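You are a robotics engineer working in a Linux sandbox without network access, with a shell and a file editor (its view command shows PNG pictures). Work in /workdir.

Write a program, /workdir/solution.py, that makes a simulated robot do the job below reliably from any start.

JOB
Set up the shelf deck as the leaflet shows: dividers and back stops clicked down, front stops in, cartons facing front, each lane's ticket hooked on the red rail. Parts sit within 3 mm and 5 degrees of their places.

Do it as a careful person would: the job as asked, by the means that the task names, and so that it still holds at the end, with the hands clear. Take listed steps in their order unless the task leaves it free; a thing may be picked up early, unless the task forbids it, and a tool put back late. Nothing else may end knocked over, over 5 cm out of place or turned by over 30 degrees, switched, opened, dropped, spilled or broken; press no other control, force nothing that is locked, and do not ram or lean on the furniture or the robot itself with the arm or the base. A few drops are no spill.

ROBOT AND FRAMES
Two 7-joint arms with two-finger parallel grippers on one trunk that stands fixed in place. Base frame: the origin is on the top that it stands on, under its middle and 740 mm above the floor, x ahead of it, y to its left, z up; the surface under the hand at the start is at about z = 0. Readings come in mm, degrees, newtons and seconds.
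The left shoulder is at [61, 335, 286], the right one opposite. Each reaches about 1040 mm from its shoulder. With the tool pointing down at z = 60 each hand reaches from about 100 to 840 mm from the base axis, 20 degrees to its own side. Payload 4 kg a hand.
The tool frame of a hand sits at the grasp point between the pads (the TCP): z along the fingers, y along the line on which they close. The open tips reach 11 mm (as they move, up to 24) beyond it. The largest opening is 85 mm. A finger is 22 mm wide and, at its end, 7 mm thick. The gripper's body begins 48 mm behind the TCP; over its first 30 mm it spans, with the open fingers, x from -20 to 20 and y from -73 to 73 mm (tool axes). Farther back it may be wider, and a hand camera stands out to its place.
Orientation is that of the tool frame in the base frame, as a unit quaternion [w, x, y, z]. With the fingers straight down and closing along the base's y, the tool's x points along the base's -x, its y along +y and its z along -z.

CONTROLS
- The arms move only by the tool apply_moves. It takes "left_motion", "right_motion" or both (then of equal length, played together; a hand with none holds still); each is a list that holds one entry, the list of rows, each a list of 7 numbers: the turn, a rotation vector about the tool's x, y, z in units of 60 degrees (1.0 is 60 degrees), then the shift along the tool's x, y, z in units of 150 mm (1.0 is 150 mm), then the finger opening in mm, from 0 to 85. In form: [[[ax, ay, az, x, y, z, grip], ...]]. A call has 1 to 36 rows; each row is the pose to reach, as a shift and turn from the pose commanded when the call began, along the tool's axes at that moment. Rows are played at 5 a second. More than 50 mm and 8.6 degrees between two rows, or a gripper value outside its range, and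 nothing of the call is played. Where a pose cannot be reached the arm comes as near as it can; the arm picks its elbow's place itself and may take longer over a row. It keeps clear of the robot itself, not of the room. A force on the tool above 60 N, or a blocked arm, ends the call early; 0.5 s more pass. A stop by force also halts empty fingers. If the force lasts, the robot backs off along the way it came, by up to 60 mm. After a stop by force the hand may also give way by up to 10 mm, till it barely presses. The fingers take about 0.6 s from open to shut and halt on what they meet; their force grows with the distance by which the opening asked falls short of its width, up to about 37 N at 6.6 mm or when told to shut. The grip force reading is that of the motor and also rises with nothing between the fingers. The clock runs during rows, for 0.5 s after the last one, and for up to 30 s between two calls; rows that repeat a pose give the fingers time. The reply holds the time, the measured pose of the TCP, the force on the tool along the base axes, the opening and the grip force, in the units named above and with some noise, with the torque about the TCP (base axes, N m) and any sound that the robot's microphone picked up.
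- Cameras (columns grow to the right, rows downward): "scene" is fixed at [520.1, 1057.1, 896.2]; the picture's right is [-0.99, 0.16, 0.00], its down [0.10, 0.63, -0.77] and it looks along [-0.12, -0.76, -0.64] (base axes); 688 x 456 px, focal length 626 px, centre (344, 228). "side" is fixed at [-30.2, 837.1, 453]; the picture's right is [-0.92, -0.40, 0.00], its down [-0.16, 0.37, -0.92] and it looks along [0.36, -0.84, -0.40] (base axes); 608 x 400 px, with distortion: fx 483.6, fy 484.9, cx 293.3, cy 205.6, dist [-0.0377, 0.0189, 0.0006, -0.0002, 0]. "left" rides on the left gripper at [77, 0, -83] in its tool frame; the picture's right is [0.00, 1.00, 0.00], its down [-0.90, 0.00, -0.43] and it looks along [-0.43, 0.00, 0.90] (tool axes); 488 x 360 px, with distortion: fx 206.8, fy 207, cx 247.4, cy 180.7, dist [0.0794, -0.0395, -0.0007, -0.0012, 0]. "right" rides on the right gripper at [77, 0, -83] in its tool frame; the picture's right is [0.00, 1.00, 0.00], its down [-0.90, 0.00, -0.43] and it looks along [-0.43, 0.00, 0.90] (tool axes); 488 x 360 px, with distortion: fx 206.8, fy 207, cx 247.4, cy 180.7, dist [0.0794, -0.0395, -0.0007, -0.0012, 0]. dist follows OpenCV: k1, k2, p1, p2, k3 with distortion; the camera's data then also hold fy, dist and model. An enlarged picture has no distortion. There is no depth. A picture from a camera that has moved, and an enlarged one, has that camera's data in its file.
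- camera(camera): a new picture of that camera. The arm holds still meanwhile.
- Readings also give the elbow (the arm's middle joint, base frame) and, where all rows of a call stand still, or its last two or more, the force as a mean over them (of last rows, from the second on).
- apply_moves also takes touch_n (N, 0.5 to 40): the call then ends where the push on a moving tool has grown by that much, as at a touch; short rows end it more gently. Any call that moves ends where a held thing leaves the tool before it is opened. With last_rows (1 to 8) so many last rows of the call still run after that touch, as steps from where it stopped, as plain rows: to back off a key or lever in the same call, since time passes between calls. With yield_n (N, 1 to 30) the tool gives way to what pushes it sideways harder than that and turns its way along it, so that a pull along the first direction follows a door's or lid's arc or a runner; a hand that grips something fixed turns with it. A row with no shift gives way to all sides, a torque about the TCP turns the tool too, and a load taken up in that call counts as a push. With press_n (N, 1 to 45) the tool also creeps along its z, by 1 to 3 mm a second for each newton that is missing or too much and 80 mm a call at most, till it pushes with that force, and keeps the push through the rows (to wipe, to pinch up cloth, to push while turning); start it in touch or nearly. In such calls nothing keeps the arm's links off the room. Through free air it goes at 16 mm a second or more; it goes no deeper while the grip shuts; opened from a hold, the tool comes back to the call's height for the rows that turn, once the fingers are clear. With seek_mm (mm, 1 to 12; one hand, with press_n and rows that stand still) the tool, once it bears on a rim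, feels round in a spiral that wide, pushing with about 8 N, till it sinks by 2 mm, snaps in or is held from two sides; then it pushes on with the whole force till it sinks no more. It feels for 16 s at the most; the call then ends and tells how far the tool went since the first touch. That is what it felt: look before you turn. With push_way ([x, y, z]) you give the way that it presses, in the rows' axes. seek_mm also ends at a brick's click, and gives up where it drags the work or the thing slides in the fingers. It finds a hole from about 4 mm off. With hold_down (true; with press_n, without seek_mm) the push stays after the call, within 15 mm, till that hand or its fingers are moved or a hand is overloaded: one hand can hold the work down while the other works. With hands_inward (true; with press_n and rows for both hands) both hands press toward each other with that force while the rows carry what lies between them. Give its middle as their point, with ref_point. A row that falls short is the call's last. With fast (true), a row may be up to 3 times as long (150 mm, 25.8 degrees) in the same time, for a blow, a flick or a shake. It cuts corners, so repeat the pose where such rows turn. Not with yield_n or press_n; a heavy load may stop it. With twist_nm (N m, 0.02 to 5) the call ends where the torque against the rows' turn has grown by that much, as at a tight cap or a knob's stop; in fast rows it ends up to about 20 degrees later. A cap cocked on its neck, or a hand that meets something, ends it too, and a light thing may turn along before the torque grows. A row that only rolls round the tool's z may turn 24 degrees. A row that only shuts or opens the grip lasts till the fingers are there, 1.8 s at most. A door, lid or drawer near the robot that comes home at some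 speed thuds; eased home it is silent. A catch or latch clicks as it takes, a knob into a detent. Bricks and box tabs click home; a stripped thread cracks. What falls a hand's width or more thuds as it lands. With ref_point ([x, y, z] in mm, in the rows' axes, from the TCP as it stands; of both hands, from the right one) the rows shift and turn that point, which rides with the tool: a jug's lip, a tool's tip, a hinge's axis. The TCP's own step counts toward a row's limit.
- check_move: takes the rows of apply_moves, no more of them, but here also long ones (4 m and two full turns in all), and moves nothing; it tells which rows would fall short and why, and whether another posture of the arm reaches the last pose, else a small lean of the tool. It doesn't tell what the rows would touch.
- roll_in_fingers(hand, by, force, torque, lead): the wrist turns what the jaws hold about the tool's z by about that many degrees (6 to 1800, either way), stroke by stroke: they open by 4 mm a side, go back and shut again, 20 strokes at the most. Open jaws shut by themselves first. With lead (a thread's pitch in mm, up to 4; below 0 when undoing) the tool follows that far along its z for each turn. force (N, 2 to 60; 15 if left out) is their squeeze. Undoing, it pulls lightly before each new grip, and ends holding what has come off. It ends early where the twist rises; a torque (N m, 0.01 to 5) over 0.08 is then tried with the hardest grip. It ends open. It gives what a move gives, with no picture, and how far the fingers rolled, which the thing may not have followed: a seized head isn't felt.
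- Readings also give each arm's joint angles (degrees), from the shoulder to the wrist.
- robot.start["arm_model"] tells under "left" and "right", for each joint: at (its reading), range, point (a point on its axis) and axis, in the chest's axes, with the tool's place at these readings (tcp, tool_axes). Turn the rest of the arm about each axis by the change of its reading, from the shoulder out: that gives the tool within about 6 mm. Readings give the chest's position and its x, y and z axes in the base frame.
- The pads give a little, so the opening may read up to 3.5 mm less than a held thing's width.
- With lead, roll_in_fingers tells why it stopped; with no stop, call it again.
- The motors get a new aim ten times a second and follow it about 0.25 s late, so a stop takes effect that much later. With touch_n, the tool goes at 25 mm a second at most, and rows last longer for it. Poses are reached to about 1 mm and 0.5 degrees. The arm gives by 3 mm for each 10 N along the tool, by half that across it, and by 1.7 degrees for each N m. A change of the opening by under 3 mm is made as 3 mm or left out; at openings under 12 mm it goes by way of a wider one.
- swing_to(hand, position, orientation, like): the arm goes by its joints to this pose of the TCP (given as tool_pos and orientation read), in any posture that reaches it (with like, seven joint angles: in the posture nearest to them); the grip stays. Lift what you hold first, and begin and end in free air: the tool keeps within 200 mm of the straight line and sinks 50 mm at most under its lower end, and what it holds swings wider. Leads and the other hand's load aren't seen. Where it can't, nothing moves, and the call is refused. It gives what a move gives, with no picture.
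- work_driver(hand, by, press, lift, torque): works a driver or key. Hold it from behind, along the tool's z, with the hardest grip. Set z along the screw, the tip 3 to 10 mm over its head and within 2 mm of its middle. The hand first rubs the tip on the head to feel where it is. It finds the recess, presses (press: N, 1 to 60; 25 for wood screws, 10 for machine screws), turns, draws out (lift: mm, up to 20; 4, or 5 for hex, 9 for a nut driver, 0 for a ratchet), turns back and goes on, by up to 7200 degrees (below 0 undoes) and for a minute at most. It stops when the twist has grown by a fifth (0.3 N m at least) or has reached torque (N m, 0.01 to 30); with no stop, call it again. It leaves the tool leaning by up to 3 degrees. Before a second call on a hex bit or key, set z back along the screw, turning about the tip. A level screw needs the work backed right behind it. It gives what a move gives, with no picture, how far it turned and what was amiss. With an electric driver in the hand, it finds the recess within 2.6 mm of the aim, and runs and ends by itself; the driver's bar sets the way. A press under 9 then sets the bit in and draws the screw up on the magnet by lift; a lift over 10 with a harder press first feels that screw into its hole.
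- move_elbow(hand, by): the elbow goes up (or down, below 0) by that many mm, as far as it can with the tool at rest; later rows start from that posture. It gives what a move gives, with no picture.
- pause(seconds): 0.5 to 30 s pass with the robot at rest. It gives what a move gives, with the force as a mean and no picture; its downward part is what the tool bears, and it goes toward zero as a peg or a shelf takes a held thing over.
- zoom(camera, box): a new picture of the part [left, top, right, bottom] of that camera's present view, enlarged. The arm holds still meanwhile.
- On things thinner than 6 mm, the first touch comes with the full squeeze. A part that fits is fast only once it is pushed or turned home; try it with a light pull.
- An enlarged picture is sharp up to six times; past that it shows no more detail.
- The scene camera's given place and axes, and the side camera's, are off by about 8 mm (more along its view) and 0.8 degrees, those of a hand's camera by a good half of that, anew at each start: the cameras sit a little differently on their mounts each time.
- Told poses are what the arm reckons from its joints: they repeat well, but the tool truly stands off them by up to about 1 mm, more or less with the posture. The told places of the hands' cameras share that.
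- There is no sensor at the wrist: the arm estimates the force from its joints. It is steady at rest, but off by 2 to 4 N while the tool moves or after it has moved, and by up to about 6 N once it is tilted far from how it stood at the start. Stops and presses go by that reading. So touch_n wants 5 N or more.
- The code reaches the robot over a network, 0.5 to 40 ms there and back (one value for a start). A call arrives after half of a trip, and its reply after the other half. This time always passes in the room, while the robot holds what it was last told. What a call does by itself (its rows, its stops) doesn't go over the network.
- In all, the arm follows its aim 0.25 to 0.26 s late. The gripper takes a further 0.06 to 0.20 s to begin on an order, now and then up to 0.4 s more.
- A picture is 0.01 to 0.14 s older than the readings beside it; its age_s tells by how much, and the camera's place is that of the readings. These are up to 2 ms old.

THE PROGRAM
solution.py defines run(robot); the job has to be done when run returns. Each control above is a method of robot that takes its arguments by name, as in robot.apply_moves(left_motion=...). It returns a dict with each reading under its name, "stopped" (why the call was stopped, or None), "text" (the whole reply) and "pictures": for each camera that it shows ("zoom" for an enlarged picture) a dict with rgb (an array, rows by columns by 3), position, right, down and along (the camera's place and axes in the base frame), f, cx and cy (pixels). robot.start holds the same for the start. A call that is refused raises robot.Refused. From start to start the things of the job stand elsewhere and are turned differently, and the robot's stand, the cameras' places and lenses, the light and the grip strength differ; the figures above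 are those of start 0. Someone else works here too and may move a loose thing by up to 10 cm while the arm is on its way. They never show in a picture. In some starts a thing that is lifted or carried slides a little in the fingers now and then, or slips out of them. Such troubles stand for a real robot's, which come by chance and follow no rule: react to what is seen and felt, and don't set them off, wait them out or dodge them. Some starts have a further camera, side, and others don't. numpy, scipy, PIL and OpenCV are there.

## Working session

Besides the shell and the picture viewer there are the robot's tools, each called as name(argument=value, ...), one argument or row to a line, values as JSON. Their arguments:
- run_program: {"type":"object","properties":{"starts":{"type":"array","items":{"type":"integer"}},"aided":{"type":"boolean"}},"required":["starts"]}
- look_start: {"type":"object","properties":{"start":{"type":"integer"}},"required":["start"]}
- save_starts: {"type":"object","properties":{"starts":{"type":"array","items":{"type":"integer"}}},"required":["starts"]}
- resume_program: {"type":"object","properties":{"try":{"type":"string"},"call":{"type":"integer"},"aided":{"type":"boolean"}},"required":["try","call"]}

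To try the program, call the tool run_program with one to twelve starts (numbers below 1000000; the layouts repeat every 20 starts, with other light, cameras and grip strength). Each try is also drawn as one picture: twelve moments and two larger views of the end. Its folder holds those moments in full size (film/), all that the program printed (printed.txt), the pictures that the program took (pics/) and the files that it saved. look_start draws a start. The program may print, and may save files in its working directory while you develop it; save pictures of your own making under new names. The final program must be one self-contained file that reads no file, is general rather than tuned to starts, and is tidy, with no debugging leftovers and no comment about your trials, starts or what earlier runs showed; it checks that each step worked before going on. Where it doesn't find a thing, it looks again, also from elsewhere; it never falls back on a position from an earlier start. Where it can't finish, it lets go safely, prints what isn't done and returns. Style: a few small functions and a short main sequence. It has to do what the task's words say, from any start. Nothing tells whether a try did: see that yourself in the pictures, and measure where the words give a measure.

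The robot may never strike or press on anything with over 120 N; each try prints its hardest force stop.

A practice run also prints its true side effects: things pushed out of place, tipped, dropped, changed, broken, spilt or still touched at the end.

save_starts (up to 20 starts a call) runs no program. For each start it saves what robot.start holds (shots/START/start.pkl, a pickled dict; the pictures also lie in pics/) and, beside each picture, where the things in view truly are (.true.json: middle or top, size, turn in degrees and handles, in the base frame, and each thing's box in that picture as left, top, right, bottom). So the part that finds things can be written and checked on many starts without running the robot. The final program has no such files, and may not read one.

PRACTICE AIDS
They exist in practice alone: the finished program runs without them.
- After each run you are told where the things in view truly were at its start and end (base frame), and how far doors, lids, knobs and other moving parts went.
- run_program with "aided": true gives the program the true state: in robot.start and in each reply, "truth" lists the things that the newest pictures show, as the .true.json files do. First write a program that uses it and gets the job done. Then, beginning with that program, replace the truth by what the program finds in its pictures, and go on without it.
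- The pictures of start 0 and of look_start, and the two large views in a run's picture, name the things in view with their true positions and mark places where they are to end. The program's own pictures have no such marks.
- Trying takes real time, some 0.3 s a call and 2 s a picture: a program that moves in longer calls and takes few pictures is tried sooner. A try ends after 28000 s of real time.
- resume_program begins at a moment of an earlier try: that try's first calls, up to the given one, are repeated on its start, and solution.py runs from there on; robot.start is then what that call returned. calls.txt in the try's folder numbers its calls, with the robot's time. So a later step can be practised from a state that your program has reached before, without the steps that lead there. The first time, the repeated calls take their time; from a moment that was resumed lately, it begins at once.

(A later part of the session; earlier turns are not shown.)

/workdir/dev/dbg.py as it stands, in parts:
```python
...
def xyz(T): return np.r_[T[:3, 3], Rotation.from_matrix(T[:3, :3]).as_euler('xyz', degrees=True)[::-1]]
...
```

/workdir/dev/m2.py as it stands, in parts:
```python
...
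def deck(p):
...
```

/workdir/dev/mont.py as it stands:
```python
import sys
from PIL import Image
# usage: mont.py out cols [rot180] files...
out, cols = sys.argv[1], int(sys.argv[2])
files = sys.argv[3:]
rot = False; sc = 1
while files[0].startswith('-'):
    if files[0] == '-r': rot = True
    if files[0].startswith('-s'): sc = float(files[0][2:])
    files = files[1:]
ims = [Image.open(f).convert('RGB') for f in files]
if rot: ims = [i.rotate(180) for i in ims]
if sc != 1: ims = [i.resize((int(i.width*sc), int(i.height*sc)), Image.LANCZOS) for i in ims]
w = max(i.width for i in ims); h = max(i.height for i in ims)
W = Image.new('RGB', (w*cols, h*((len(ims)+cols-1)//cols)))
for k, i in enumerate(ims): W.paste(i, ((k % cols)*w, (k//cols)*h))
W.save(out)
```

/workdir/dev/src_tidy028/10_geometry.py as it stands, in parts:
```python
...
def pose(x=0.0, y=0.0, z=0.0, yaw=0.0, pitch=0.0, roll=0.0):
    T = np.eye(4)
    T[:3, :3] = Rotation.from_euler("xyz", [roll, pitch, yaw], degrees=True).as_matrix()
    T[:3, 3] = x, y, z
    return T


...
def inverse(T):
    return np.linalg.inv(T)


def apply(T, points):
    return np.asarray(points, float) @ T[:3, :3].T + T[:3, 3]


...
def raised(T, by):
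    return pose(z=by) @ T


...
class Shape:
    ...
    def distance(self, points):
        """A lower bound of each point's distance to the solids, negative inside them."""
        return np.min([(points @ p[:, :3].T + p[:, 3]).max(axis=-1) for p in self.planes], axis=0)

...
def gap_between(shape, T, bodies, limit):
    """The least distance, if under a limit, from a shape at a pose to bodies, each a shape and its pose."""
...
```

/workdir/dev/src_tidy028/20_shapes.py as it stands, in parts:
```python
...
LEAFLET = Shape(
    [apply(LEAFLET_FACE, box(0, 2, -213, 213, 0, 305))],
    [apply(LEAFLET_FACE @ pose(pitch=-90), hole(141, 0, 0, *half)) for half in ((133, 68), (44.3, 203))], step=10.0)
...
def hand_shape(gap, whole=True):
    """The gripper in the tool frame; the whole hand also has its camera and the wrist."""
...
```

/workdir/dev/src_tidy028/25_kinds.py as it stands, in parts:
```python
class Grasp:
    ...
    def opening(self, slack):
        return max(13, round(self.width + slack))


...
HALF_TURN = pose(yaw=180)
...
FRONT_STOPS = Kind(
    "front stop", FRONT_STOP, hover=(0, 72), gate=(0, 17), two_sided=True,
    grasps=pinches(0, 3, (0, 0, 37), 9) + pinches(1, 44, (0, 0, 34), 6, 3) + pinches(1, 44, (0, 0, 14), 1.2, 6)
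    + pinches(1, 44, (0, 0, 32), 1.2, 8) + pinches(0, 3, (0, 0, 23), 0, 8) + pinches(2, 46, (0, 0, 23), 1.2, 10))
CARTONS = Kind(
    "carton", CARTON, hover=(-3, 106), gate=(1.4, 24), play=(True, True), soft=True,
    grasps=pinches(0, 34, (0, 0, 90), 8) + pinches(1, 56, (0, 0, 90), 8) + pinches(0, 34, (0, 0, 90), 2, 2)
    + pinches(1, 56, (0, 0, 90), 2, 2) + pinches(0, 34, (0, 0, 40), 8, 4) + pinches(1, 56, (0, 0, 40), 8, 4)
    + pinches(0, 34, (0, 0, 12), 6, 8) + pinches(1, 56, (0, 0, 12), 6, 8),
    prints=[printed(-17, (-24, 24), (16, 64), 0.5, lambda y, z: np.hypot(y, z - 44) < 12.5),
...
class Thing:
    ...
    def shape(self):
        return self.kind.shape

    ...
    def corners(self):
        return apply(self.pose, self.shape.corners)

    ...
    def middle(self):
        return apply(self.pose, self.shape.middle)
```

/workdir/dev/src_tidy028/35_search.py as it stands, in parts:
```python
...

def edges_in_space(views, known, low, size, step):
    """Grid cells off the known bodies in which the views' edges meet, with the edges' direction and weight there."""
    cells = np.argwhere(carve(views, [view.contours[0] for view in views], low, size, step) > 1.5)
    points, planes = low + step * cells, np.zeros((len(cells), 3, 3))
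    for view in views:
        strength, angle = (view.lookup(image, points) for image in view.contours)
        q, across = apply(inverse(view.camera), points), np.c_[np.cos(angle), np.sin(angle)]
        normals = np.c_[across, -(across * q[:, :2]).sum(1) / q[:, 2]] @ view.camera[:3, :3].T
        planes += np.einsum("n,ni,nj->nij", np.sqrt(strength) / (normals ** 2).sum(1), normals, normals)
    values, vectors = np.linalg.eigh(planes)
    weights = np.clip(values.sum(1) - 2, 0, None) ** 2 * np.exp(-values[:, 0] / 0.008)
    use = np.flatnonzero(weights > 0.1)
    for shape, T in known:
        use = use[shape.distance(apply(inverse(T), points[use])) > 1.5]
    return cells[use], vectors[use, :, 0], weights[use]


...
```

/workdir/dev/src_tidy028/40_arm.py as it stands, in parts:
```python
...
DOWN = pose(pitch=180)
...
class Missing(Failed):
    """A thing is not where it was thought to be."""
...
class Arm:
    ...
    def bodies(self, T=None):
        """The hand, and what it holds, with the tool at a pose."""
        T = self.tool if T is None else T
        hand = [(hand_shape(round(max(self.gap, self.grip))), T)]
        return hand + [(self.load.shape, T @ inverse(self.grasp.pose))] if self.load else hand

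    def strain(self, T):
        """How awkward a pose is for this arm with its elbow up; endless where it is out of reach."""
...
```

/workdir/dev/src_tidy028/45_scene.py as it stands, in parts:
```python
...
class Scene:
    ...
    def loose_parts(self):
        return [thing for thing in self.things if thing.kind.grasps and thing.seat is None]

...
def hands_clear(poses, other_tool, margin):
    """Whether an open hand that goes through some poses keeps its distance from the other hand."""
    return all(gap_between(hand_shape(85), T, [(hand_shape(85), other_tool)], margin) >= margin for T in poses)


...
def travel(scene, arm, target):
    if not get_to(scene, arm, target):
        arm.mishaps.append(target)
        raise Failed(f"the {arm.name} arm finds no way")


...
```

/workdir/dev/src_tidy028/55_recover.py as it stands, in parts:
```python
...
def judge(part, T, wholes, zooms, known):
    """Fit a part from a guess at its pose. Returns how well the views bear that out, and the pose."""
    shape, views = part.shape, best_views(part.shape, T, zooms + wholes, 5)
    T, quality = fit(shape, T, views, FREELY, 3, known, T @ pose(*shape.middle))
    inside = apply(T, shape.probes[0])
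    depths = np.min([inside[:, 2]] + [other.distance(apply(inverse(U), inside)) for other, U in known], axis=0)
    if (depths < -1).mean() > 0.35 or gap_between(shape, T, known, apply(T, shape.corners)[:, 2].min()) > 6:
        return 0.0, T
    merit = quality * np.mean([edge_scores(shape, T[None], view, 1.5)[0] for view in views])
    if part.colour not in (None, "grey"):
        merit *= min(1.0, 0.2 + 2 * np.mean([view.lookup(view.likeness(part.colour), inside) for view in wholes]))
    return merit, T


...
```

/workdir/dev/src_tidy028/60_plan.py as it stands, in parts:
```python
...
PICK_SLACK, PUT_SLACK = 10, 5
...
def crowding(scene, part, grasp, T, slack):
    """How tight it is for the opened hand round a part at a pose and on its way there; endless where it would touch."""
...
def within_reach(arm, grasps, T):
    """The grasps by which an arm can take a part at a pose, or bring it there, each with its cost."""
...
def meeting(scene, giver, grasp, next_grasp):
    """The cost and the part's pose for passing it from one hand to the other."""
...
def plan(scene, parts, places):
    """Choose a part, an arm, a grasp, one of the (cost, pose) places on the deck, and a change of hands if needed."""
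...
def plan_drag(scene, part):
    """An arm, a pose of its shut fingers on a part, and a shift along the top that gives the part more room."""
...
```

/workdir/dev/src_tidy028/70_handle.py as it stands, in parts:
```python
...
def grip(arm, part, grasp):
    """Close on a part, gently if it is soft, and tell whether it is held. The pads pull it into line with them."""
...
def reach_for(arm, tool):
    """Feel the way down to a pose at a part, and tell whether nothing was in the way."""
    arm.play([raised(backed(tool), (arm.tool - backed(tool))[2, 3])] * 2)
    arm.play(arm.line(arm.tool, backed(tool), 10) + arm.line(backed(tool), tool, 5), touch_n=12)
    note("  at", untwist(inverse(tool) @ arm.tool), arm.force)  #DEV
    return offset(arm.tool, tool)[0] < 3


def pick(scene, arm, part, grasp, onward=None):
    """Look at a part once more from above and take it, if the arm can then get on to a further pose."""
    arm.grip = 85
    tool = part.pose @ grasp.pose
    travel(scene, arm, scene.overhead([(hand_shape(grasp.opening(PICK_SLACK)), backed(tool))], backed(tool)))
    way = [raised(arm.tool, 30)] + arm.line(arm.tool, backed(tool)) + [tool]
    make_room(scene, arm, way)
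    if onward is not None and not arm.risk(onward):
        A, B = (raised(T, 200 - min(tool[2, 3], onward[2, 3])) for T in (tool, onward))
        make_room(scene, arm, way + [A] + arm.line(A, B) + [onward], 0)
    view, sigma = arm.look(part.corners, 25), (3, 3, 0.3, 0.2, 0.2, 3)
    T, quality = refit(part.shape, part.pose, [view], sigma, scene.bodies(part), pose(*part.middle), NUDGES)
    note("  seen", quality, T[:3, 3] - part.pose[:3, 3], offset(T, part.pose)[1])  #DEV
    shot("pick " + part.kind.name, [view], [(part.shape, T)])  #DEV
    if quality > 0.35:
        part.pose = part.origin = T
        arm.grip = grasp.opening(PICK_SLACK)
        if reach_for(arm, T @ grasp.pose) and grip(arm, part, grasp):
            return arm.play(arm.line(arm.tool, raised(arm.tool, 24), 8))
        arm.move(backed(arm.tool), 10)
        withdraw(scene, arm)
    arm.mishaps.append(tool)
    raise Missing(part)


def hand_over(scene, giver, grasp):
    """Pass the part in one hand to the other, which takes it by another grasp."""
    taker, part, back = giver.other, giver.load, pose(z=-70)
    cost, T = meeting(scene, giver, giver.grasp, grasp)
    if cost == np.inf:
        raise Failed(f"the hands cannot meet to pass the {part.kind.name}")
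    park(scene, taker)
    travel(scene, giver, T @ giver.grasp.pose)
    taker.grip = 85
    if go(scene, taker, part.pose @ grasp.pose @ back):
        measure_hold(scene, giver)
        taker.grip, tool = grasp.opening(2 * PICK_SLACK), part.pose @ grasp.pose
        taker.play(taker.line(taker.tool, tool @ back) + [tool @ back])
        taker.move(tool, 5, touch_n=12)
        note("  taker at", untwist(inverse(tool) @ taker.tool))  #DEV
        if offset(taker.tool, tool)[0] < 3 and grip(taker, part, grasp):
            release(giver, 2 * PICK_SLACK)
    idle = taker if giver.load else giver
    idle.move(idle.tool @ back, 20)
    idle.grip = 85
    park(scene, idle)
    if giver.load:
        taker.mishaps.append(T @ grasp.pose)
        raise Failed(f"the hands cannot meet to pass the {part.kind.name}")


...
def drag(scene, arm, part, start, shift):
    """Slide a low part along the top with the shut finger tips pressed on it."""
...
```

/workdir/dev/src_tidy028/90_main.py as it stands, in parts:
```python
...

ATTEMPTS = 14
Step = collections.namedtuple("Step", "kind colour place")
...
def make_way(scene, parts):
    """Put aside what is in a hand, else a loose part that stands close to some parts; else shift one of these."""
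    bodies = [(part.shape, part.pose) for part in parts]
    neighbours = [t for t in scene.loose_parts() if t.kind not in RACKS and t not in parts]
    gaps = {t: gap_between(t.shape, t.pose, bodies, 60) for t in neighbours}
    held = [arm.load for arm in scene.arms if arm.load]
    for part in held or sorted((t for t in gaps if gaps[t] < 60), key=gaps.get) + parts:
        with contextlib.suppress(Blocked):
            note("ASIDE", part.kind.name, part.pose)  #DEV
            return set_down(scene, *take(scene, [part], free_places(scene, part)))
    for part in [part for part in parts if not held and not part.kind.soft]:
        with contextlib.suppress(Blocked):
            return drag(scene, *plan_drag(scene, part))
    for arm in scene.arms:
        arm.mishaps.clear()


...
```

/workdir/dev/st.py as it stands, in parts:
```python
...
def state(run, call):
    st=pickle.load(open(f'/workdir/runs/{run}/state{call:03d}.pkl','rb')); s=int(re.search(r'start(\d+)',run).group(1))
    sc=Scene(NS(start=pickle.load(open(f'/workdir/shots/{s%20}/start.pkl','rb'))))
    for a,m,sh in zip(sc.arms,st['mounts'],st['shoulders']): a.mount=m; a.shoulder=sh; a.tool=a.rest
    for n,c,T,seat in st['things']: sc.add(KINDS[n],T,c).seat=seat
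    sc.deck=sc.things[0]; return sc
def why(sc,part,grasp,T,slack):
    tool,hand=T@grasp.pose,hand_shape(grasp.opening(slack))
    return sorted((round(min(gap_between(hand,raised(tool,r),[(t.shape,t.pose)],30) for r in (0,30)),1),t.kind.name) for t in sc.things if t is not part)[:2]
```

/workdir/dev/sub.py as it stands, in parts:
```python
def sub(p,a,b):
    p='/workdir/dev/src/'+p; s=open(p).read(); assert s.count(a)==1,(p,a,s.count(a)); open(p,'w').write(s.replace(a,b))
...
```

```bash
cd /workdir; for r in 64 67 69; do echo == $r; grep -B7 'SLIPPED' runs/028_start$r/log.txt | grep -v 'option\|check\|likely\|unwound' | cut -c1-200; done | head -70
```

```text
== 64
2441 c989 1386.8   go right [388.6 -21.2 269.8] 33 [0.57 0.14] [84.7 -7.7] [0.90 40.0 1.20 129.9 -89.6 85.6 -7.1] 608.1
2451 c991 1393.4   go left [397.9 91.0 276.6] 29 [1.81 0.32] [87.9 100.8] [3.5 40.8 21.0 127.0 -79.6 101.3 -98.2] 603.0
2453 c993 1393.4   hold 2 0.77 [-0.98 0.39 0.49 -0.03 1.84 0.70]
2461 c995 1398.8   taker at [0.16 -0.73 0.23 -0.12 0.08 0.15]
2464 c996 1400.6   grip 44.4 42.4 [0.60 3.8 -2.50]
2475 c1000 1407.5    heard thud
2475 c1000 1407.5    STOPPED stopped in row 17 (left hand): the held thing left the tool; the commanded pose is now the measured one
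2475 c1000 1407.5   SLIPPED [397.7 22.1 270.8 179.8 2.26 -93.0] 9.2 2.90
== 67
 368 c133 190.8    anchor right 0.80 457 [0.12 -0.18 0.00] [0.39 -0.80 0.12]
 372 c135 190.8   sits 0.69 [0.05 -0.14 0.21 0.02 0.03 0.22] 0.26 0.22
 373 c135 190.8 plan divider grey [319.2 357.3 0.00 -179.9 0.00 0.00] left total 0.32 w 3 pick [321.3 357.3 58.9 -179.9 -10.0 0.00] put [354.7 138.0 92.8 -179.9 -10.0 -0.02]  crowd 0.00 0.00
 376 c137 195.1   go left [325.6 357.3 145.7] 4 [0.57 0.31] [50.2 -4.0] [-3.5 16.0 2.20 123.6 0.30 50.4 5.6] 689.9
 378 c140 195.1   seen 0.59 [0.07 -1.71 0.04] 1.41
 384 c142 201.6   at [-0.00 0.20 0.42 0.31 0.27 0.16] [0.40 0.20 1.20]
 387 c143 203.2   grip 2.60 39.0 [0.40 0.10 1.40]
 389 c144 204.5   SLIPPED [322.2 355.3 83.6 -1.47 9.8 -179.7] 0.00 35.3
--
1876 c736 1051.5   go left [300.0 700.0 350.0] 8 [1.74 0.43] [84.9 -12.5] [-31.0 19.9 39.2 78.2 -12.6 86.5 24.5] 680.1
1879 c738 1054.5   go right [234.5 40.7 148.1] 11 [0.86 0.16] [48.0 -64.4] [68.0 24.5 4.5 107.6 -2.50 47.9 -61.1] 669.1
1880 c740 1054.5   seen 0.98 [0.61 -0.69 -0.03] 0.19
1886 c742 1061.9   at [0.29 0.02 -0.07 0.11 0.11 -0.04] [-0.50 2.10 0.60]
1888 c743 1063.2   grip 43.9 43.7 [0.20 2.00 2.00]
1903 c746 1070.2    heard thud
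1903 c746 1070.2    STOPPED stopped in row 25 (right hand): the held thing left the tool; the commanded pose is now the measured one
1903 c746 1070.2   SLIPPED [390.9 -14.1 268.3 -89.0 43.9 -179.5] 0.00 20.9
--
3226 c1264 1837.0   go right [300.0 -700.0 350.0] 8 [2.92 0.72] [84.5 12.1] [-38.3 18.3 28.0 78.6 -8.9 85.3 20.4] 683.8
3232 c1266 1842.1   go left [452.7 -68.6 148.1] 21 [5.3 0.55] [63.3 46.7] [46.4 42.1 2.50 75.1 -1.70 63.1 -44.6] 598.1
3232 c1268 1842.1   seen 0.88 [-0.15 0.82 -0.05] 0.04
3239 c1270 1849.5   at [-0.56 -0.77 0.34 -0.00 -0.48 -0.00] [-0.20 -0.20 2.50]
3242 c1271 1851.1   grip 43.9 43.0 [0.00 -0.70 2.20]
3250 c1274 1855.1    heard thud
3250 c1274 1855.1    STOPPED stopped in row 10 (left hand): the held thing left the tool; the commanded pose is now the measured one
3250 c1274 1855.1   SLIPPED [436.9 -45.8 185.6 22.1 4.3 169.4] 0.00 29.2
--
4105 c1597 2414.3   go right [393.2 -17.5 148.1] 11 [1.01 0.13] [52.3 -98.8] [40.3 30.0 -4.0 97.9 2.50 52.2 -100.3] 649.8
4106 c1599 2414.3   seen 0.80 [0.15 0.06 -0.06] 0.12
4112 c1601 2421.6   at [0.55 -0.39 -0.95 -0.10 0.03 0.42] [0.40 0.70 0.10]
4114 c1602 2423.1   grip 43.9 44.2 [0.50 0.60 0.30]
4121 c1605 2426.8    heard thud
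4121 c1605 2426.8    STOPPED stopped in row 9 (right hand): the held thing left the tool; the commanded pose is now the measured one
4121 c1605 2426.8   SLIPPED [393.6 -18.9 191.4 -65.7 13.1 -173.9] 19.5 2.50
== 69
1450 c546 768.5   at [0.41 -0.16 -0.38 0.32 0.16 -0.24] [1.80 -0.50 -1.20]
1453 c547 770.0   grip 44.1 43.5 [1.80 -0.50 -1.00]
1463 c550 774.8   go left [340.0 400.0 330.0] 13 [1.51 0.60] [77.4 -14.1] [26.3 -5.0 38.0 106.1 2.80 77.6 11.3] 705.0
1471 c553 779.2   go left [300.0 700.0 350.0] 8 [1.51 0.42] [84.7 -11.6] [-31.6 19.2 37.9 78.5 -11.7 86.2 23.3] 682.1
1474 c555 780.9    heard thud
1474 c555 780.9    STOPPED stopped in row 6 (right hand): the held thing left the tool; the commanded pose is now the measured one
1474 c555 780.9   SLIPPED [394.1 -181.6 162.6 -89.8 2.92 -179.7] 0.00 18.3
```

```bash
cd /workdir; cat dev/st.py; ls runs/028_start62/state* runs/028_start76/state* runs/028_start64/state* runs/028_start61/state* | tr '\n' ' ' | sed 's/runs\/028_//g'; cat dev/notes.py | head -90
```

```text
"""offline scenes from saved states"""
import sys, re; sys.path.insert(0,'/workdir/dev')
from t13 import *
def state(run, call):
    st=pickle.load(open(f'/workdir/runs/{run}/state{call:03d}.pkl','rb')); s=int(re.search(r'start(\d+)',run).group(1))
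    sc=Scene(NS(start=pickle.load(open(f'/workdir/shots/{s%20}/start.pkl','rb'))))
    for a,m,sh in zip(sc.arms,st['mounts'],st['shoulders']): a.mount=m; a.shoulder=sh; a.tool=a.rest
    for n,c,T,seat in st['things']: sc.add(KINDS[n],T,c).seat=seat
    sc.deck=sc.things[0]; return sc
def why(sc,part,grasp,T,slack):
    tool,hand=T@grasp.pose,hand_shape(grasp.opening(slack))
    return sorted((round(min(gap_between(hand,raised(tool,r),[(t.shape,t.pose)],30) for r in (0,30)),1),t.kind.name) for t in sc.things if t is not part)[:2]
start61/state074.pkl start61/state1039.pkl start61/state1118.pkl start61/state113.pkl start61/state1147.pkl start61/state1163.pkl start61/state1179.pkl start61/state1197.pkl start61/state1215.pkl start61/state225.pkl start61/state253.pkl start61/state287.pkl start61/state335.pkl start61/state370.pkl start61/state437.pkl start61/state467.pkl start61/state518.pkl start61/state585.pkl start61/state611.pkl start61/state691.pkl start61/state701.pkl start61/state784.pkl start61/state847.pkl start61/state914.pkl start61/state972.pkl start62/state073.pkl start62/state1008.pkl start62/state1035.pkl start62/state1043.pkl start62/state1051.pkl start62/state1059.pkl start62/state1067.pkl start62/state1075.pkl start62/state1083.pkl start62/state1091.pkl start62/state1099.pkl start62/state1107.pkl start62/state1115.pkl start62/state1123.pkl start62/state1131.pkl start62/state140.pkl start62/state168.pkl start62/state202.pkl start62/state236.pkl start62/state285.pkl start62/state352.pkl start62/state423.pkl start62/state485.pkl start62/state538.pkl start62/state596.pkl start62/state655.pkl start62/state686.pkl start62/state963.pkl start62/state993.pkl start64/state090.pkl start64/state1061.pkl start64/state1182.pkl start64/state119.pkl start64/state1252.pkl start64/state1335.pkl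 start64/state1409.pkl start64/state1459.pkl start64/state1494.pkl start64/state1527.pkl start64/state153.pkl start64/state1577.pkl start64/state1602.pkl start64/state1618.pkl start64/state1628.pkl start64/state1656.pkl start64/state186.pkl start64/state244.pkl start64/state272.pkl start64/state299.pkl start64/state326.pkl start64/state375.pkl start64/state406.pkl start64/state474.pkl start64/state536.pkl start64/state603.pkl start64/state644.pkl start64/state724.pkl start64/state791.pkl start64/state880.pkl start64/state894.pkl start64/state974.pkl start76/state072.pkl start76/state101.pkl start76/state1066.pkl start76/state1112.pkl start76/state168.pkl start76/state196.pkl start76/state254.pkl start76/state406.pkl start76/state451.pkl start76/state500.pkl start76/state533.pkl start76/state600.pkl start76/state638.pkl start76/state696.pkl start76/state813.pkl start76/state881.pkl start76/state895.pkl start76/state926.pkl start76/state992.pkl import time as _time, pickle as _pickle, warnings as _warnings
_warnings.filterwarnings('ignore', 'Gimbal')
_T0 = _time.time()
_STATE = {"clock": 0.0, "calls": 0}


def xyz(T):
    return np.r_[T[:3, 3], Rotation.from_matrix(T[:3, :3]).as_euler("xyz", degrees=True)[::-1]]


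def note(*items):
    def show(v):
        if isinstance(v, np.ndarray) and v.shape == (4, 4):
            v = xyz(v)
        if isinstance(v, (np.ndarray, tuple, list)):
            return "[" + " ".join(show(a) for a in v) + "]"
        return "%.2f" % v if isinstance(v, (float, np.floating)) and abs(v) < 3 else "%.1f" % v if isinstance(v, (float, np.floating)) else str(v)
    with open("log.txt", "a") as f:
        f.write("%4d c%-3d %5.1f " % (_time.time() - _T0, _STATE["calls"], _STATE["clock"]) + " ".join(show(v) for v in items).replace("\n", " | ") + "\n")


def shot(name, views, items):
    ims = []
    for view in views:
        im = np.ascontiguousarray((255 * (view.rgb / 255.) ** 0.8).astype(np.uint8))
        for shape, T in items:
            ok = shape.seen_from(apply(inverse(T), view.camera[:3, 3]))
            for u, v in np.rint(view.project(apply(T, shape.points[ok]))).astype(int):
                if 0 <= u < im.shape[1] and 0 <= v < im.shape[0]:
                    im[v, u] = (255, 255, 0) if shape is not DECK else (255, 0, 255)
        ims.append(cv2.resize(im, (488, 360)))
    cv2.imwrite("s%03d_%s.jpg" % (_STATE["calls"], name.replace(" ", "")), np.hstack(ims)[..., ::-1], [cv2.IMWRITE_JPEG_QUALITY, 92])


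class Counted:
    """Counts the calls to the robot."""

    def __init__(self, robot):
        self.robot, self.start, self.Refused = robot, robot.start, robot.Refused

    def __getattr__(self, name):
        def call(**arguments):
            _STATE["calls"] += 1
            reply = getattr(self.robot, name)(**arguments)
            _STATE["clock"] = reply.get("clock", _STATE["clock"])
            if reply.get("heard"):
                note("   heard", reply["heard"])
            if reply.get("stopped") and "as much as was asked" not in reply["stopped"]:
                note("   STOPPED", reply["stopped"][:300])
            if name == "check_move" and "fall short" in reply["text"]:
                note("   check:", reply["text"][:260])
            return reply
        return call


def keep(scene):
    """Saves what a resumed run needs."""
    state = dict(mounts=[a.mount for a in scene.arms], lens=[a.lens for a in scene.arms], eyes=[a.eye for a in scene.arms], shoulders=[a.shoulder for a in scene.arms],
                 shifts=[a.shift for a in scene.arms], things=[(t.kind.name, t.colour, t.pose, t.seat) for t in scene.things], lanes=getattr(scene, "lanes", None))
    _pickle.dump(state, open("state%03d.pkl" % _STATE["calls"], "wb"))


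def stash(scene, thing, views):
    """Saves a search for offline work."""
    data = dict(thing=(thing.kind.name, thing.colour, thing.pose), things=[(t.kind.name, t.colour, t.pose, t.seat) for t in scene.things],
                views=[dict(f=v.f, centre=v.centre, png=cv2.imencode(".png", v.rgb)[1], valid=cv2.imencode(".png", v.valid)[1], camera=v.camera,
                            tools=[T for _, T in v.hands], gaps=[v.arm.gap, v.arm.other.gap]) for v in views])
    _pickle.dump(data, open("search%03d.pkl" % _STATE["calls"], "wb"))
```

```bash
cd /workdir; cat dev/t13.py | head -30; cat > dev/t50.py <<'EOF'
from st import *
import time
sc=state('028_start62',1008)
parts=[t for t in sc.loose_parts() if t.kind is FRONT_STOPS]
place=pose(-62.1,-64,22)
p=plan(sc,parts,[(0,place),(0,place@HALF_TURN)])
print(xyz(p.grasp.pose).round(1),xyz(p.final_grasp.pose).round(1),p.final_grasp.width)
c,T=meeting(sc,p.arm,p.grasp,p.final_grasp)
G=T@p.grasp.pose
print(xyz(G@DOWN).round(),xyz(T@p.final_grasp.pose@DOWN).round())
for b in (70,90,110,130):
    U=T@p.final_grasp.pose@pose(z=-b)
    print(b,gap_between(hand_shape(85),U,[(hand_shape(85),G)],60),gap_between(hand_shape(85),U,[(hand_shape(44),G)],60),p.arm.other.side*(apply(U,[0,0,-200])-apply(G,[0,0,-200]))[1], p.arm.other.strain(U))
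EOF
cd dev; python3 t50.py
```

```text
"""offline planning through all steps on the survey runs"""
import sys; sys.path.insert(0,'dev')
import dbg, warnings; warnings.filterwarnings('ignore')
from data import *
def show(v):
    if isinstance(v, np.ndarray) and v.shape == (4, 4): v = xyz(v)
    if isinstance(v, (np.ndarray, tuple, list)): return "[" + " ".join(show(a) for a in v) + "]"
    return "%.0f" % v if isinstance(v, (float, np.floating)) and abs(v)>=10 else "%.1f" % v if isinstance(v, (float, np.floating)) else str(v)
def nt(*a):
    if a[0]=='plan': print(' '.join(show(v) for v in a[1:]),end=' ')
dbg.note=nt
KINDS={k.name:k for k in vars(dbg).values() if isinstance(k,Kind)}
def scene_of(s):
    cache=f'view/things_{s}.pkl'
    sc=Scene(NS(start=pickle.load(open(f'shots/{s}/start.pkl','rb'))))
    if not os.path.exists(cache):
        D,w,z=survey(s); sc.deck=sc.add(DECKS,D[0]); take_stock(sc,w['left'][:6]+w['right'])
        pickle.dump([(t.kind.name,t.colour,t.pose) for t in sc.things],open(cache,'wb')); sc.things=[]
    for n,c,T in pickle.load(open(cache,'rb')): sc.add(KINDS[n],T,c)
    sc.deck=sc.things[0]
    return sc
if __name__=='__main__':
  for s in map(int,sys.argv[1:]):
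    sc=scene_of(s); print('==',s)
    for kind,colour,place in steps(LANE_COLOURS):
        seat=sc.deck.pose@place; t=time.time()
        parts = [t for t in sc.things if t.kind is kind and t.seat is None and colour in (None, t.colour)]
        goals = [(0, place)] + kind.two_sided * [(0, place @ HALF_TURN)] + kind.soft * [(6, raised(place, 14))]
        try: part=plan(sc,parts,goals).part
        except Failed as e: print(e,end=' '); part=parts[0]
front stop None [494 -52 1.0 0.0 -90 1.9] left total 32 w 44 pick [462 -53 22 1.9 0.0 0.0] put [291 6.3 74 -90 0.0 -0.0] HANDOVER crowd 5.1 1.1 [ 20.6   0.   32.    0.  -90.    0. ] [  0.    0.   52.1 -90.   -0.  180. ] 3
[393.  14. 274.  90.  30.  -0.] [393. -14. 266. 180.   0. -60.]
70 27.346498579174977 27.346498579174977 361.49048993809896 0.0
90 37.49842408234829 37.49842408234829 378.8109046530593 0.0
110 45.83175741568162 45.83175741568162 396.1313193680196 0.0
130 51.781757415681625 51.781757415681625 413.45173408297995 0.0
```

```bash
cd /workdir; grep -E 'likely|sighting|FOUND|DROPP|SLIPP' runs/028_start67/log.txt | awk '{c=substr($2,2)+0; if (c>1590) print}' | cut -c1-220; echo; grep -E 'likely|sighting|FOUND|DROPP|SLIPP' runs/028_start76/log.txt | awk '{c=substr($2,2)+0; if (c>690) print}' | cut -c1-220; echo; for r in runs/02[1-8]_start*; do grep -h 'FOUND AGAIN front' $r/log.txt | sed "s|^|$(basename $r) |"; done | awk '{print $1,$3,$9,$10,$11,$12,$13,$14,$15}' | sort -k9 -n | cut -c1-100 | awk 'NR<=22'
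```

```text
4121 c1605 2426.8   SLIPPED [393.6 -18.9 191.4 -65.7 13.1 -173.9] 19.5 2.50
4175 c1627 2442.9    likely [0.29 0.15 0.00 0.00] turned [0.30 0.29 0.29 0.28 0.30 0.29 0.29 0.30] [0.30 0.29 0.29 0.28 0.30 0.29 0.29 0.30]
4249 c1658 2501.7    likely [0.71 0.24] turned [0.71 0.70 0.69 0.71 0.52 0.59 0.59 0.53] [0.71 0.70 0.69 0.71 0.52 0.59 0.59 0.53]
4249 c1658 2501.7   sighting 0.71 [537.8 -2.95 28.1 0.85 29.4 -87.5]
4249 c1658 2501.7 FOUND AGAIN front stop [537.8 -2.95 28.1 0.85 29.4 -87.5] 0.71
4364 c1709 2581.7    likely [0.54 0.19] turned [0.52 0.52 0.52 0.53 0.47 0.48 0.48 0.45] [0.52 0.52 0.52 0.53 0.47 0.48 0.48 0.45]
4424 c1738 2632.5    likely [0.39 0.20] turned [0.38 0.38 0.41 0.40 0.41 0.39 0.40 0.41] [0.38 0.38 0.41 0.40 0.41 0.39 0.40 0.41]
4424 c1738 2632.5   sighting 0.41 [547.1 22.1 34.4 -178.8 -23.5 90.4]
4424 c1738 2632.5 FOUND AGAIN front stop [547.1 22.1 34.4 -178.8 -23.5 90.4] 0.41

1805 c712 1005.3 DROPPED front stop [297.0 -10.2 128.8 179.6 -0.16 0.24]
1881 c739 1030.0    likely [0.15 0.02 0.00] turned [0.15 0.15 0.15 0.15 0.13 0.13 0.13 0.13] [0.15 0.15 0.15 0.15 0.13 0.13 0.13 0.13]
1971 c764 1092.2    likely [0.24] turned [0.22 0.22 0.24 0.24 0.17 0.19 0.18 0.17] [0.22 0.22 0.24 0.24 0.17 0.19 0.18 0.17]
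1971 c764 1092.2   sighting 0.24 [279.7 77.6 52.5 -0.10 23.6 177.7]
2079 c784 1124.0    likely [0.25 0.03 0.00] turned [0.24 0.24 0.21 0.25 0.25 0.25 0.25 0.24] [0.24 0.24 0.21 0.25 0.25 0.25 0.25 0.24]
2159 c813 1175.2    likely [0.58 0.28 0.07] turned [0.51 0.51 0.56 0.56 0.47 0.44 0.45 0.47] [0.51 0.51 0.56 0.56 0.47 0.44 0.45 0.47]
2159 c813 1175.2   sighting 0.56 [555.6 121.4 64.8 178.1 -27.2 162.4]
2159 c813 1175.2 FOUND AGAIN front stop [555.6 121.4 64.8 178.1 -27.2 162.4] 0.56
2192 c830 1212.0 DROPPED front stop [298.4 -197.1 128.0 179.4 0.24 -0.00]
2280 c852 1231.8    likely [0.65 0.01 0.00] turned [0.58 0.57 0.66 0.66 0.43 0.43 0.43 0.43] [0.58 0.57 0.66 0.66 0.43 0.43 0.43 0.43]
2363 c881 1282.2    likely [0.65] turned [0.54 0.55 0.63 0.63 0.38 0.40 0.42 0.40] [0.54 0.55 0.63 0.63 0.38 0.40 0.42 0.40]
2363 c881 1282.2   sighting 0.63 [346.4 -200.5 4.3 90.5 85.4 132.7]
2363 c881 1282.2 FOUND AGAIN front stop [346.4 -200.5 4.3 90.5 85.4 132.7] 0.63
2566 c963 1401.9    likely [0.40 0.26] turned [0.35 0.36 0.39 0.39 0.40 0.40 0.40 0.41] [0.35 0.36 0.39 0.39 0.40 0.40 0.40 0.41]
2646 c992 1451.5    likely [0.50 0.38 0.21] turned [0.47 0.47 0.48 0.49 0.45 0.44 0.44 0.45] [0.47 0.47 0.48 0.49 0.45 0.44 0.44 0.45]
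2646 c992 1451.5   sighting 0.49 [565.0 119.1 79.1 2.39 18.1 -161.9]
2646 c992 1451.5 FOUND AGAIN front stop [565.0 119.1 79.1 2.39 18.1 -161.9] 0.49
2759 c1037 1522.3    likely [0.84 0.00] turned [0.83 0.83 0.84 0.84] [0.62 0.76 1.01 0.72]
2819 c1066 1557.0    likely [0.85] turned [0.82 0.82 0.85 0.85] [0.75 0.91 0.82 0.74]
2819 c1066 1557.0   sighting 0.82 [383.3 310.1 -0.46 90.0 0.09 -0.09]
2819 c1066 1557.0 FOUND AGAIN carton [383.2 310.1 0.00 90.0 0.00 0.00] 0.82

027_start45 c438 [315.0 -331.5 49.8 172.8 -6.5 -179.7] 0.41
028_start67 c1738 [547.1 22.1 34.4 -178.8 -23.5 90.4] 0.41
028_start61 c691 [407.8 -295.0 1.00 0.00 -90.0 -9.7] 0.48
028_start64 c1061 [422.8 -68.1 1.00 0.00 -90.0 -5.8] 0.48
028_start76 c992 [565.0 119.1 79.1 2.39 18.1 -161.9] 0.49
028_start61 c585 [262.2 51.6 -0.06 44.2 7.3 0.18] 0.54
028_start76 c813 [555.6 121.4 64.8 178.1 -27.2 162.4] 0.56
028_start61 c1039 [407.7 -295.1 1.00 0.00 -90.0 -9.8] 0.60
028_start76 c881 [346.4 -200.5 4.3 90.5 85.4 132.7] 0.63
028_start61 c847 [407.7 -295.0 1.00 0.00 -90.0 -9.6] 0.64
028_start61 c914 [407.6 -295.2 1.00 0.00 -90.0 -9.8] 0.64
028_start64 c474 [372.3 -257.3 12.6 -170.2 58.9 -90.4] 0.64
028_start61 c972 [407.7 -295.0 1.00 0.00 -90.0 -9.7] 0.65
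028_start62 c963 [494.5 -51.8 1.00 0.00 -90.0 1.94] 0.65
028_start75 c522 [242.3 -144.3 17.4 -175.7 -88.9 -12.4] 0.67
028_start67 c1658 [537.8 -2.95 28.1 0.85 29.4 -87.5] 0.71
028_start67 c643 [332.5 -3.4 1.00 0.00 -90.0 -56.1] 0.71
028_start69 c606 [528.0 -226.7 1.00 0.00 -90.0 -48.7] 0.71
028_start67 c705 [266.5 41.4 1.00 0.00 -90.0 1.14] 0.73
028_start69 c400 [393.5 -209.7 1.00 0.00 -90.0 -90.2] 0.74
021_start49 c405 [276.0 -165.9 1.00 0.00 -90.0 13.6] 0.76
028_start64 c1409 [444.9 -162.7 1.00 0.00 -90.0 -90.0] 0.77
```

```bash
cd /workdir; cat > dev/t51.py <<'EOF'
from st import *
import time
sc=state('028_start64',1656)
part=[t for t in sc.loose_parts() if t.kind is CARTONS][0]
print(xyz(part.pose).round(1), part.middle.round(), xyz(sc.deck.pose).round(1), xyz(sc.things[1].pose).round(1))
for arm in sc.arms:
    c=within_reach(arm,CARTONS.grasps,part.pose)
    rows=[(round(cost,1),g.width,xyz(part.pose@g.pose@DOWN).round(),crowding(sc,part,g,part.pose,10),why(sc,part,g,part.pose,10)) for g,cost in c.items()]
    rows.sort(key=lambda r:(-r[4][0][0],r[0]))
    print(arm.name,len(rows), sum(r[3]<np.inf for r in rows))
    for r in rows[:5]: print('  ',r)
EOF
cd dev; python3 t51.py; cd ..; python3 dev/mont.py view/a.png 1 runs/028_start64/film/11_*.png
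```

```text
[471.3 -48.3  17.    0.   90.  -85.3] [475.   1.  17.] [353.1  70.1   0.    0.1   0.    0. ] [541.1  49.9   0.   -3.5   0.    0. ]
left 91 0
   (np.float64(0.0), 56, array([479.,  41.,  29.,  85.,  -0.,   0.]), inf, [(0.0, 'deck'), (0.0, 'divider')])
   (np.float64(0.2), 56, array([478.,  39.,  28.,  85., -10.,   0.]), inf, [(0.0, 'deck'), (0.0, 'divider')])
   (np.float64(0.2), 56, array([479.,  43.,  28., -95., -10.,   0.]), inf, [(0.0, 'deck'), (0.0, 'divider')])
   (np.float64(0.3), 56, array([479.,  41.,  29., -95.,   0.,   0.]), inf, [(0.0, 'deck'), (0.0, 'divider')])
   (np.float64(0.3), 56, array([479.,  43.,  28.,  85.,  10.,   0.]), inf, [(0.0, 'deck'), (0.0, 'divider')])
right 79 0
   (np.float64(0.0), 56, array([479.,  41.,  29., -95.,   0.,   0.]), inf, [(0.0, 'deck'), (0.0, 'divider')])
   (np.float64(0.2), 56, array([478.,  39.,  28., -95.,  10.,   0.]), inf, [(0.0, 'deck'), (0.0, 'divider')])
   (np.float64(0.2), 56, array([479.,  43.,  28., -95., -10.,   0.]), inf, [(0.0, 'deck'), (0.0, 'divider')])
   (np.float64(0.5), 56, array([478.,  39.,  28.,  85., -10.,   0.]), inf, [(0.0, 'deck'), (0.0, 'divider')])
   (np.float64(0.7), 56, array([478.,  37.,  28.,  85., -20.,   0.]), inf, [(0.0, 'deck'), (0.0, 'divider')])
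```

View /workdir/view/a.png

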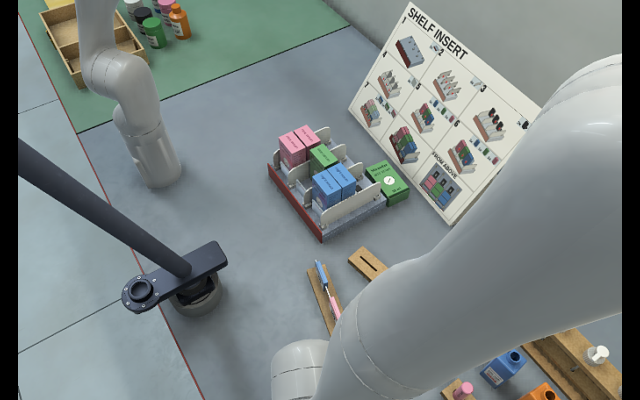

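```bash
cd /workdir; cat > /tmp/e.py <<'EOF'
import sys; sys.path.insert(0,'dev')
from sub import sub
f='70_handle.py'
sub(f,'''    taker, part, back = giver.other, giver.load, pose(z=-70)
    cost, T = meeting(scene, giver, giver.grasp, grasp)
''','''    taker, part, held = giver.other, giver.load, giver.grasp.pose
    back = pose(z=-next((by for by in (70, 100) if hands_clear([grasp.pose @ pose(z=-by)], held, 36)), 130))
    cost, T = meeting(scene, giver, giver.grasp, grasp)
''')
sub(f,'''    travel(scene, giver, T @ giver.grasp.pose)
''','''    travel(scene, giver, T @ held)
''')
sub(f,'''        arm.grip = grasp.opening(PICK_SLACK)
        if reach_for(arm, T @ grasp.pose) and grip(arm, part, grasp):
''','''        arm.grip, sink = grasp.opening(PICK_SLACK), 1.2 * (part.corners[:, 2].max() < 6)
        if reach_for(arm, raised(T, -sink) @ grasp.pose) and grip(arm, part, grasp):
''')
sub(f,'''    """Look at a part once more from above and take it, if the arm can then get on to a further pose."""
''','''    """Look at a part once more from above and take it, if the arm can then get on to a further pose.

    At a part that lies flat, the tips go right down onto the top."""
''')
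f='35_search.py'
sub(f,'''    for shape, T in known:
        use = use[shape.distance(apply(inverse(T), points[use])) > 1.5]
    return cells[use], vectors[use, :, 0], weights[use]
''','''    use = use[clearance(points[use], known) > 1.5]
    return cells[use], vectors[use, :, 0], weights[use]
''')
sub(f,'''def edges_in_space(''','''def clearance(points, known):
    """How far some points are from the known bodies. The leaflet counts as thicker, as its print looks like parts."""
    return np.min([shape.distance(apply(inverse(T), points)) - 7 * (shape is LEAFLET) for shape, T in known], axis=0)


def edges_in_space(''')
f='55_recover.py'
sub(f,'''    depths = np.min([inside[:, 2]] + [other.distance(apply(inverse(U), inside)) for other, U in known], axis=0)
    if (depths < -1).mean() > 0.35 or gap_between(shape, T, known, apply(T, shape.corners)[:, 2].min()) > 6:
''','''    sunk = np.minimum(inside[:, 2], clearance(inside, known)) < -1
    supports = [(other, U) for other, U in known if other is not LEAFLET]
    if sunk.mean() > 0.35 or gap_between(shape, T, supports, apply(T, shape.corners)[:, 2].min()) > 6:
''')
f='90_main.py'
sub(f,'ATTEMPTS = 14','ATTEMPTS = 20')
sub(f,'''    for part in [part for part in parts if not held and not part.kind.soft]:
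        with contextlib.suppress(Blocked):
            return drag(scene, *plan_drag(scene, part))
    for arm in scene.arms:
        arm.mishaps.clear()
''','''    for part in [part for part in parts if not held and part.corners[:, 2].max() < 80]:
        with contextlib.suppress(Blocked):
            return drag(scene, *plan_drag(scene, part))
    for arm in scene.arms:
        arm.mishaps.clear()
    if not held:
        raise Missing(parts[0])
''')
EOF
python3 /tmp/e.py; sh dev/build.sh; cat dev/dbg.py | head -20; cat dev/sv.py | head -40; cat dev/resume.py | head -50 | cut -c1-200
```

```text
2058 lines
"""Offline helpers: load the program's parts and its pictures."""
import glob, json, os, sys, time, pickle
os.environ['OMP_NUM_THREADS'] = '1'; os.environ['OPENBLAS_NUM_THREADS'] = '1'
for f in sorted(glob.glob('/workdir/dev/src/*.py')):
    exec(compile(open(f).read(), f, 'exec'))
def note(*a): pass
def shot(*a): pass
def keep(*a): pass
def stash(*a): pass
from tools import load
from types import SimpleNamespace as NS
np.set_printoptions(precision=2, suppress=True, linewidth=170)
TOOL_CAM = np.eye(4); TOOL_CAM[:3, :3] = Rotation.from_matrix(np.c_[[0, 1, 0], [-0.9022, 0, -0.4313], [-0.4313, 0, 0.9022]]).as_matrix(); TOOL_CAM[:3, 3] = [76.6, 0, -83.5]
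class FakeArm:
    def __init__(s, mount=None, gap=85): s.mount = np.eye(4) if mount is None else mount; s.gap = gap; s.shift = np.eye(4); s.tool = np.eye(4); s.other = NS(gap=85, tool=pose(-2000, 0, -2000))
def vload(path, arm):
    p = load(path); T = np.eye(4); T[:3, :3] = Rotation.from_matrix(np.c_[p['right'], p['down'], p['along']]).as_matrix(); T[:3, 3] = p['position']
    arm.tool = T @ inverse(TOOL_CAM)
    return View(p, arm)
def overlay(view, items, hand=False, gamma=0.7, up=1):
"""offline replay of a run's survey"""
from st import *
def surveyed(run):
    d=f'/workdir/runs/{run}'; first=int(sorted(glob.glob(d+'/state*.pkl'))[0][-7:-4])
    sc=state(run,first)
    arms={a.name:FakeArm(a.mount) for a in sc.arms}
    calls=open(d+'/calls.txt').read().splitlines()
    fs=[f for f in sorted(glob.glob(d+'/pics/*.png')) if '/000_' not in f]
    wholes=[]; n=0
    for f in fs:
        k=f.split('_')[-1][:-4]
        if k!='zoom':
            wholes.append(vload(f,arms[k]))
        if k=='right': n+=1
        if n==8: break
    return sc,wholes[1:]
def true_things(run):
    s=int(run.split('start')[1]); out={}
    for f in glob.glob(f'/workdir/shots/{s%20}/pics/*.true.json'):
        for t in json.load(open(f))['things']: out[(t['name'],tuple(t['centre']))]=t
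    return list(out.values())
def from_log(run):
    """the survey's whole views and the deck, with the mounts that the log tells"""
    d=f'/workdir/runs/{run}'; log=open(d+'/log.txt').read(); arms={}
    for n,m,p in re.findall(r'mount (\w+) \[(.*?)\] \[(.*?)\]',log):
        arms[n]=FakeArm(twist(np.array(m.split(),float))); deck=pose(*map(float,p.split()))
    wholes=[]; n=0
    for f in [f for f in sorted(glob.glob(d+'/pics/*.png')) if '/000_' not in f]:
        k=f.split('_')[-1][:-4]
        if k!='zoom': wholes.append(vload(f,arms[k]))
        n+=k=='right'
        if n==8: break
    return deck,wholes[1:]
"""resume.py RUN_DIR CALL [extra.py]: builds solution.py so that it goes on from the state saved at that call"""
import sys, pickle, subprocess, base64, re
run, call = sys.argv[1], int(sys.argv[2])
st = pickle.load(open(f'/workdir/runs/{run}/state{call:03d}.pkl', 'rb'))
for l in st['lens']: l['rgb'] = l['rgb'].shape
s = int(re.search(r'start(\d+)', run).group(1))
start = pickle.load(open(f'/workdir/shots/{s % 20}/start.pkl', 'rb'))
st['model'] = {k: start[k] for k in ('arm_model', 'chest position')}
open('/workdir/dev/_resume.py', 'w').write(f'''
import base64
_ST = _pickle.loads(base64.b64decode({base64.b64encode(pickle.dumps(st))!r}))
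_run = run
def survey(scene):
    kinds = {{k.name: k for k in globals().values() if isinstance(k, Kind)}}
    for a, m, e, s in zip(scene.arms, _ST["mounts"], _ST["eyes"], _ST["shoulders"]):
        a.mount, a.eye, a.shoulder = m, e, s
    for a, s in zip(scene.arms, _ST["shifts"]):
        a.correct(s)
    for n, c, T, seat in _ST["things"]:
        scene.add(kinds[n], T, c).seat = seat
    scene.deck = scene.things[0]
    return _ST["lanes"]
def run(robot):
    reply = robot.pause(seconds=0.5)
    for l in _ST["lens"]: l["rgb"] = np.zeros(l["rgb"], np.uint8)
    robot.start = dict(reply, pictures=dict(zip(("left", "right"), _ST["lens"])), **_ST["model"])
    _STATE["calls"] = {call} + 1
    _run(robot)
''')
subprocess.run(['sh', '/workdir/dev/build.sh', 'dev/_resume.py'] + sys.argv[3:])
```

```bash
cd /workdir; grep -l 'search' dev/*.py | grep -v _resume | tr '\n' ' '; ls runs/028_start67/search16* runs/028_start76/search[78]*; cat dev/srch.py 2>/dev/null | head -30
```

```text
dev/data.py dev/ev.py dev/notes.py dev/picks.py dev/resume.py dev/se.py dev/st.py dev/sum.py dev/t23.py dev/t25.py dev/t27.py dev/t28.py dev/t29.py dev/t40.py dev/t45.py runs/028_start67/search1627.pkl
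runs/028_start67/search1658.pkl
runs/028_start76/search739.pkl
runs/028_start76/search764.pkl
runs/028_start76/search784.pkl
runs/028_start76/search813.pkl
runs/028_start76/search852.pkl
runs/028_start76/search881.pkl
```

```bash
cd /workdir; cat dev/se.py | cut -c1-200; cat dev/t29.py | cut -c1-200 | head -30
```

```text
"""offline work on stashed searches"""
from st import *
def search(path):
    d=pickle.load(open(path,'rb')); s=int(re.search(r'start(\d+)',path).group(1))
    sc=Scene(NS(start=pickle.load(open(f'/workdir/shots/{s%20}/start.pkl','rb'))))
    for n,c,T,seat in d['things']: sc.add(KINDS[n],T,c).seat=seat
    sc.deck=sc.things[0]; views=[]
    for v in d['views']:
        w=View.__new__(View); w.f,w.centre=v['f'],v['centre']; w.rgb=cv2.imdecode(v['png'],1); w.valid=cv2.imdecode(v['valid'],0)
        w.log=cv2.GaussianBlur(np.log(w.rgb.astype(np.float32)+15),(0,0),0.8); w.arm=NS(mount=np.eye(4)); w.told=v['camera']; w.edge_maps={}
        w.hands=[(hand_shape(round(g),whole=bool(k)),T) for k,(g,T) in enumerate(zip(v['gaps'],v['tools']))]; views.append(w)
    n,c,T=d['thing']; return sc,Thing(KINDS[n],c,T),views
def case(name):
    r,s,c=name.split('/') if name.count('/')==2 else ['017']+name.split('/')
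    fs=sorted(glob.glob(f'/workdir/runs/{r}_start{s}/search*.pkl'),key=lambda f:int(re.search(r'search(\d+)',f).group(1)))
    return next(f for f in fs if int(re.search(r'search(\d+)',f).group(1))>=int(c))
def crop(view,point,radius,items=(),size=244):
    u,v=view.project(point); r=radius*view.scale(point); k=size/(2*r)
    im=cv2.warpAffine((255*(view.rgb/255.)**0.75).astype(np.uint8),np.array([[k,0,size/2-k*u],[0,k,size/2-k*v]]),(size,size),flags=cv2.INTER_CUBIC)
    for shape,T in items:
        ok=shape.seen_from(apply(inverse(T),view.camera[:3,3]))
        for a,b in np.rint((view.project(apply(T,shape.points[ok]))-[u,v])*k+size/2).astype(int):
            if 0<=a<size and 0<=b<size: im[b,a]=(255,255,0)
    return im
def label(im,t): cv2.putText(im,t,(2,12),0,0.42,(255,255,255),1); return im
def sheet(ims,cols,path='/workdir/view/a.png'):
    ims=list(ims); ims+=[0*ims[0]]*(-len(ims)%cols)
    cv2.imwrite(path,np.vstack([np.hstack(ims[k:k+cols]) for k in range(0,len(ims),cols)])[...,::-1])
if __name__=='__main__':
    ims=[]
    for name in sys.argv[1:]:
        sc,t,views=search(case(name)); z=views[1::2]
        ims+=[label(cv2.resize((255*(v.rgb/255.)**0.75).astype(np.uint8),(406,300)),name+' '+t.kind.name+' '+str(t.colour)) for v in (z[0],z[len(z)//2])]
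    sheet(ims,4)
"""t29.py RUN FROM TO: sheet of the wide searches' best results"""
from se import *
d={}
for f in glob.glob('/workdir/view/wide_*.pkl'): d.update(pickle.load(open(f,'rb')))
names=sorted(d,key=lambda n:tuple(map(int,n.split('/'))))
if not sys.argv[2].isdigit() or '/' in sys.argv[2]: names=sys.argv[2:]
else: names=names[int(sys.argv[2]):int(sys.argv[3])]
ims=[]
for name in names:
    r=d[name]; sc,t,views=search(case(sys.argv[1]+'/'+name)); merit,T=r['res'][0]; m=apply(T,t.shape.middle)
    v=best_views(t.shape,T,views,1)[0]
    ims.append(label(crop(v,m,np.linalg.norm(t.shape.half)+22,[(t.shape,T)],190),'%s %.2f %.2f'%(name,merit,r['res'][1][0] if len(r['res'])>1 else 0)))
    if r['lost'] or r['rack']: print(name,'lost',[(n,p.round()) for n,p in r['lost']],r['rack'])
sheet(ims,8)
q=np.array([c[2] for r in d.values() for c in r['checks']]); print(len(d),len(q),np.sort(q)[:20].round(2),np.percentile(q,[25,50]))
```

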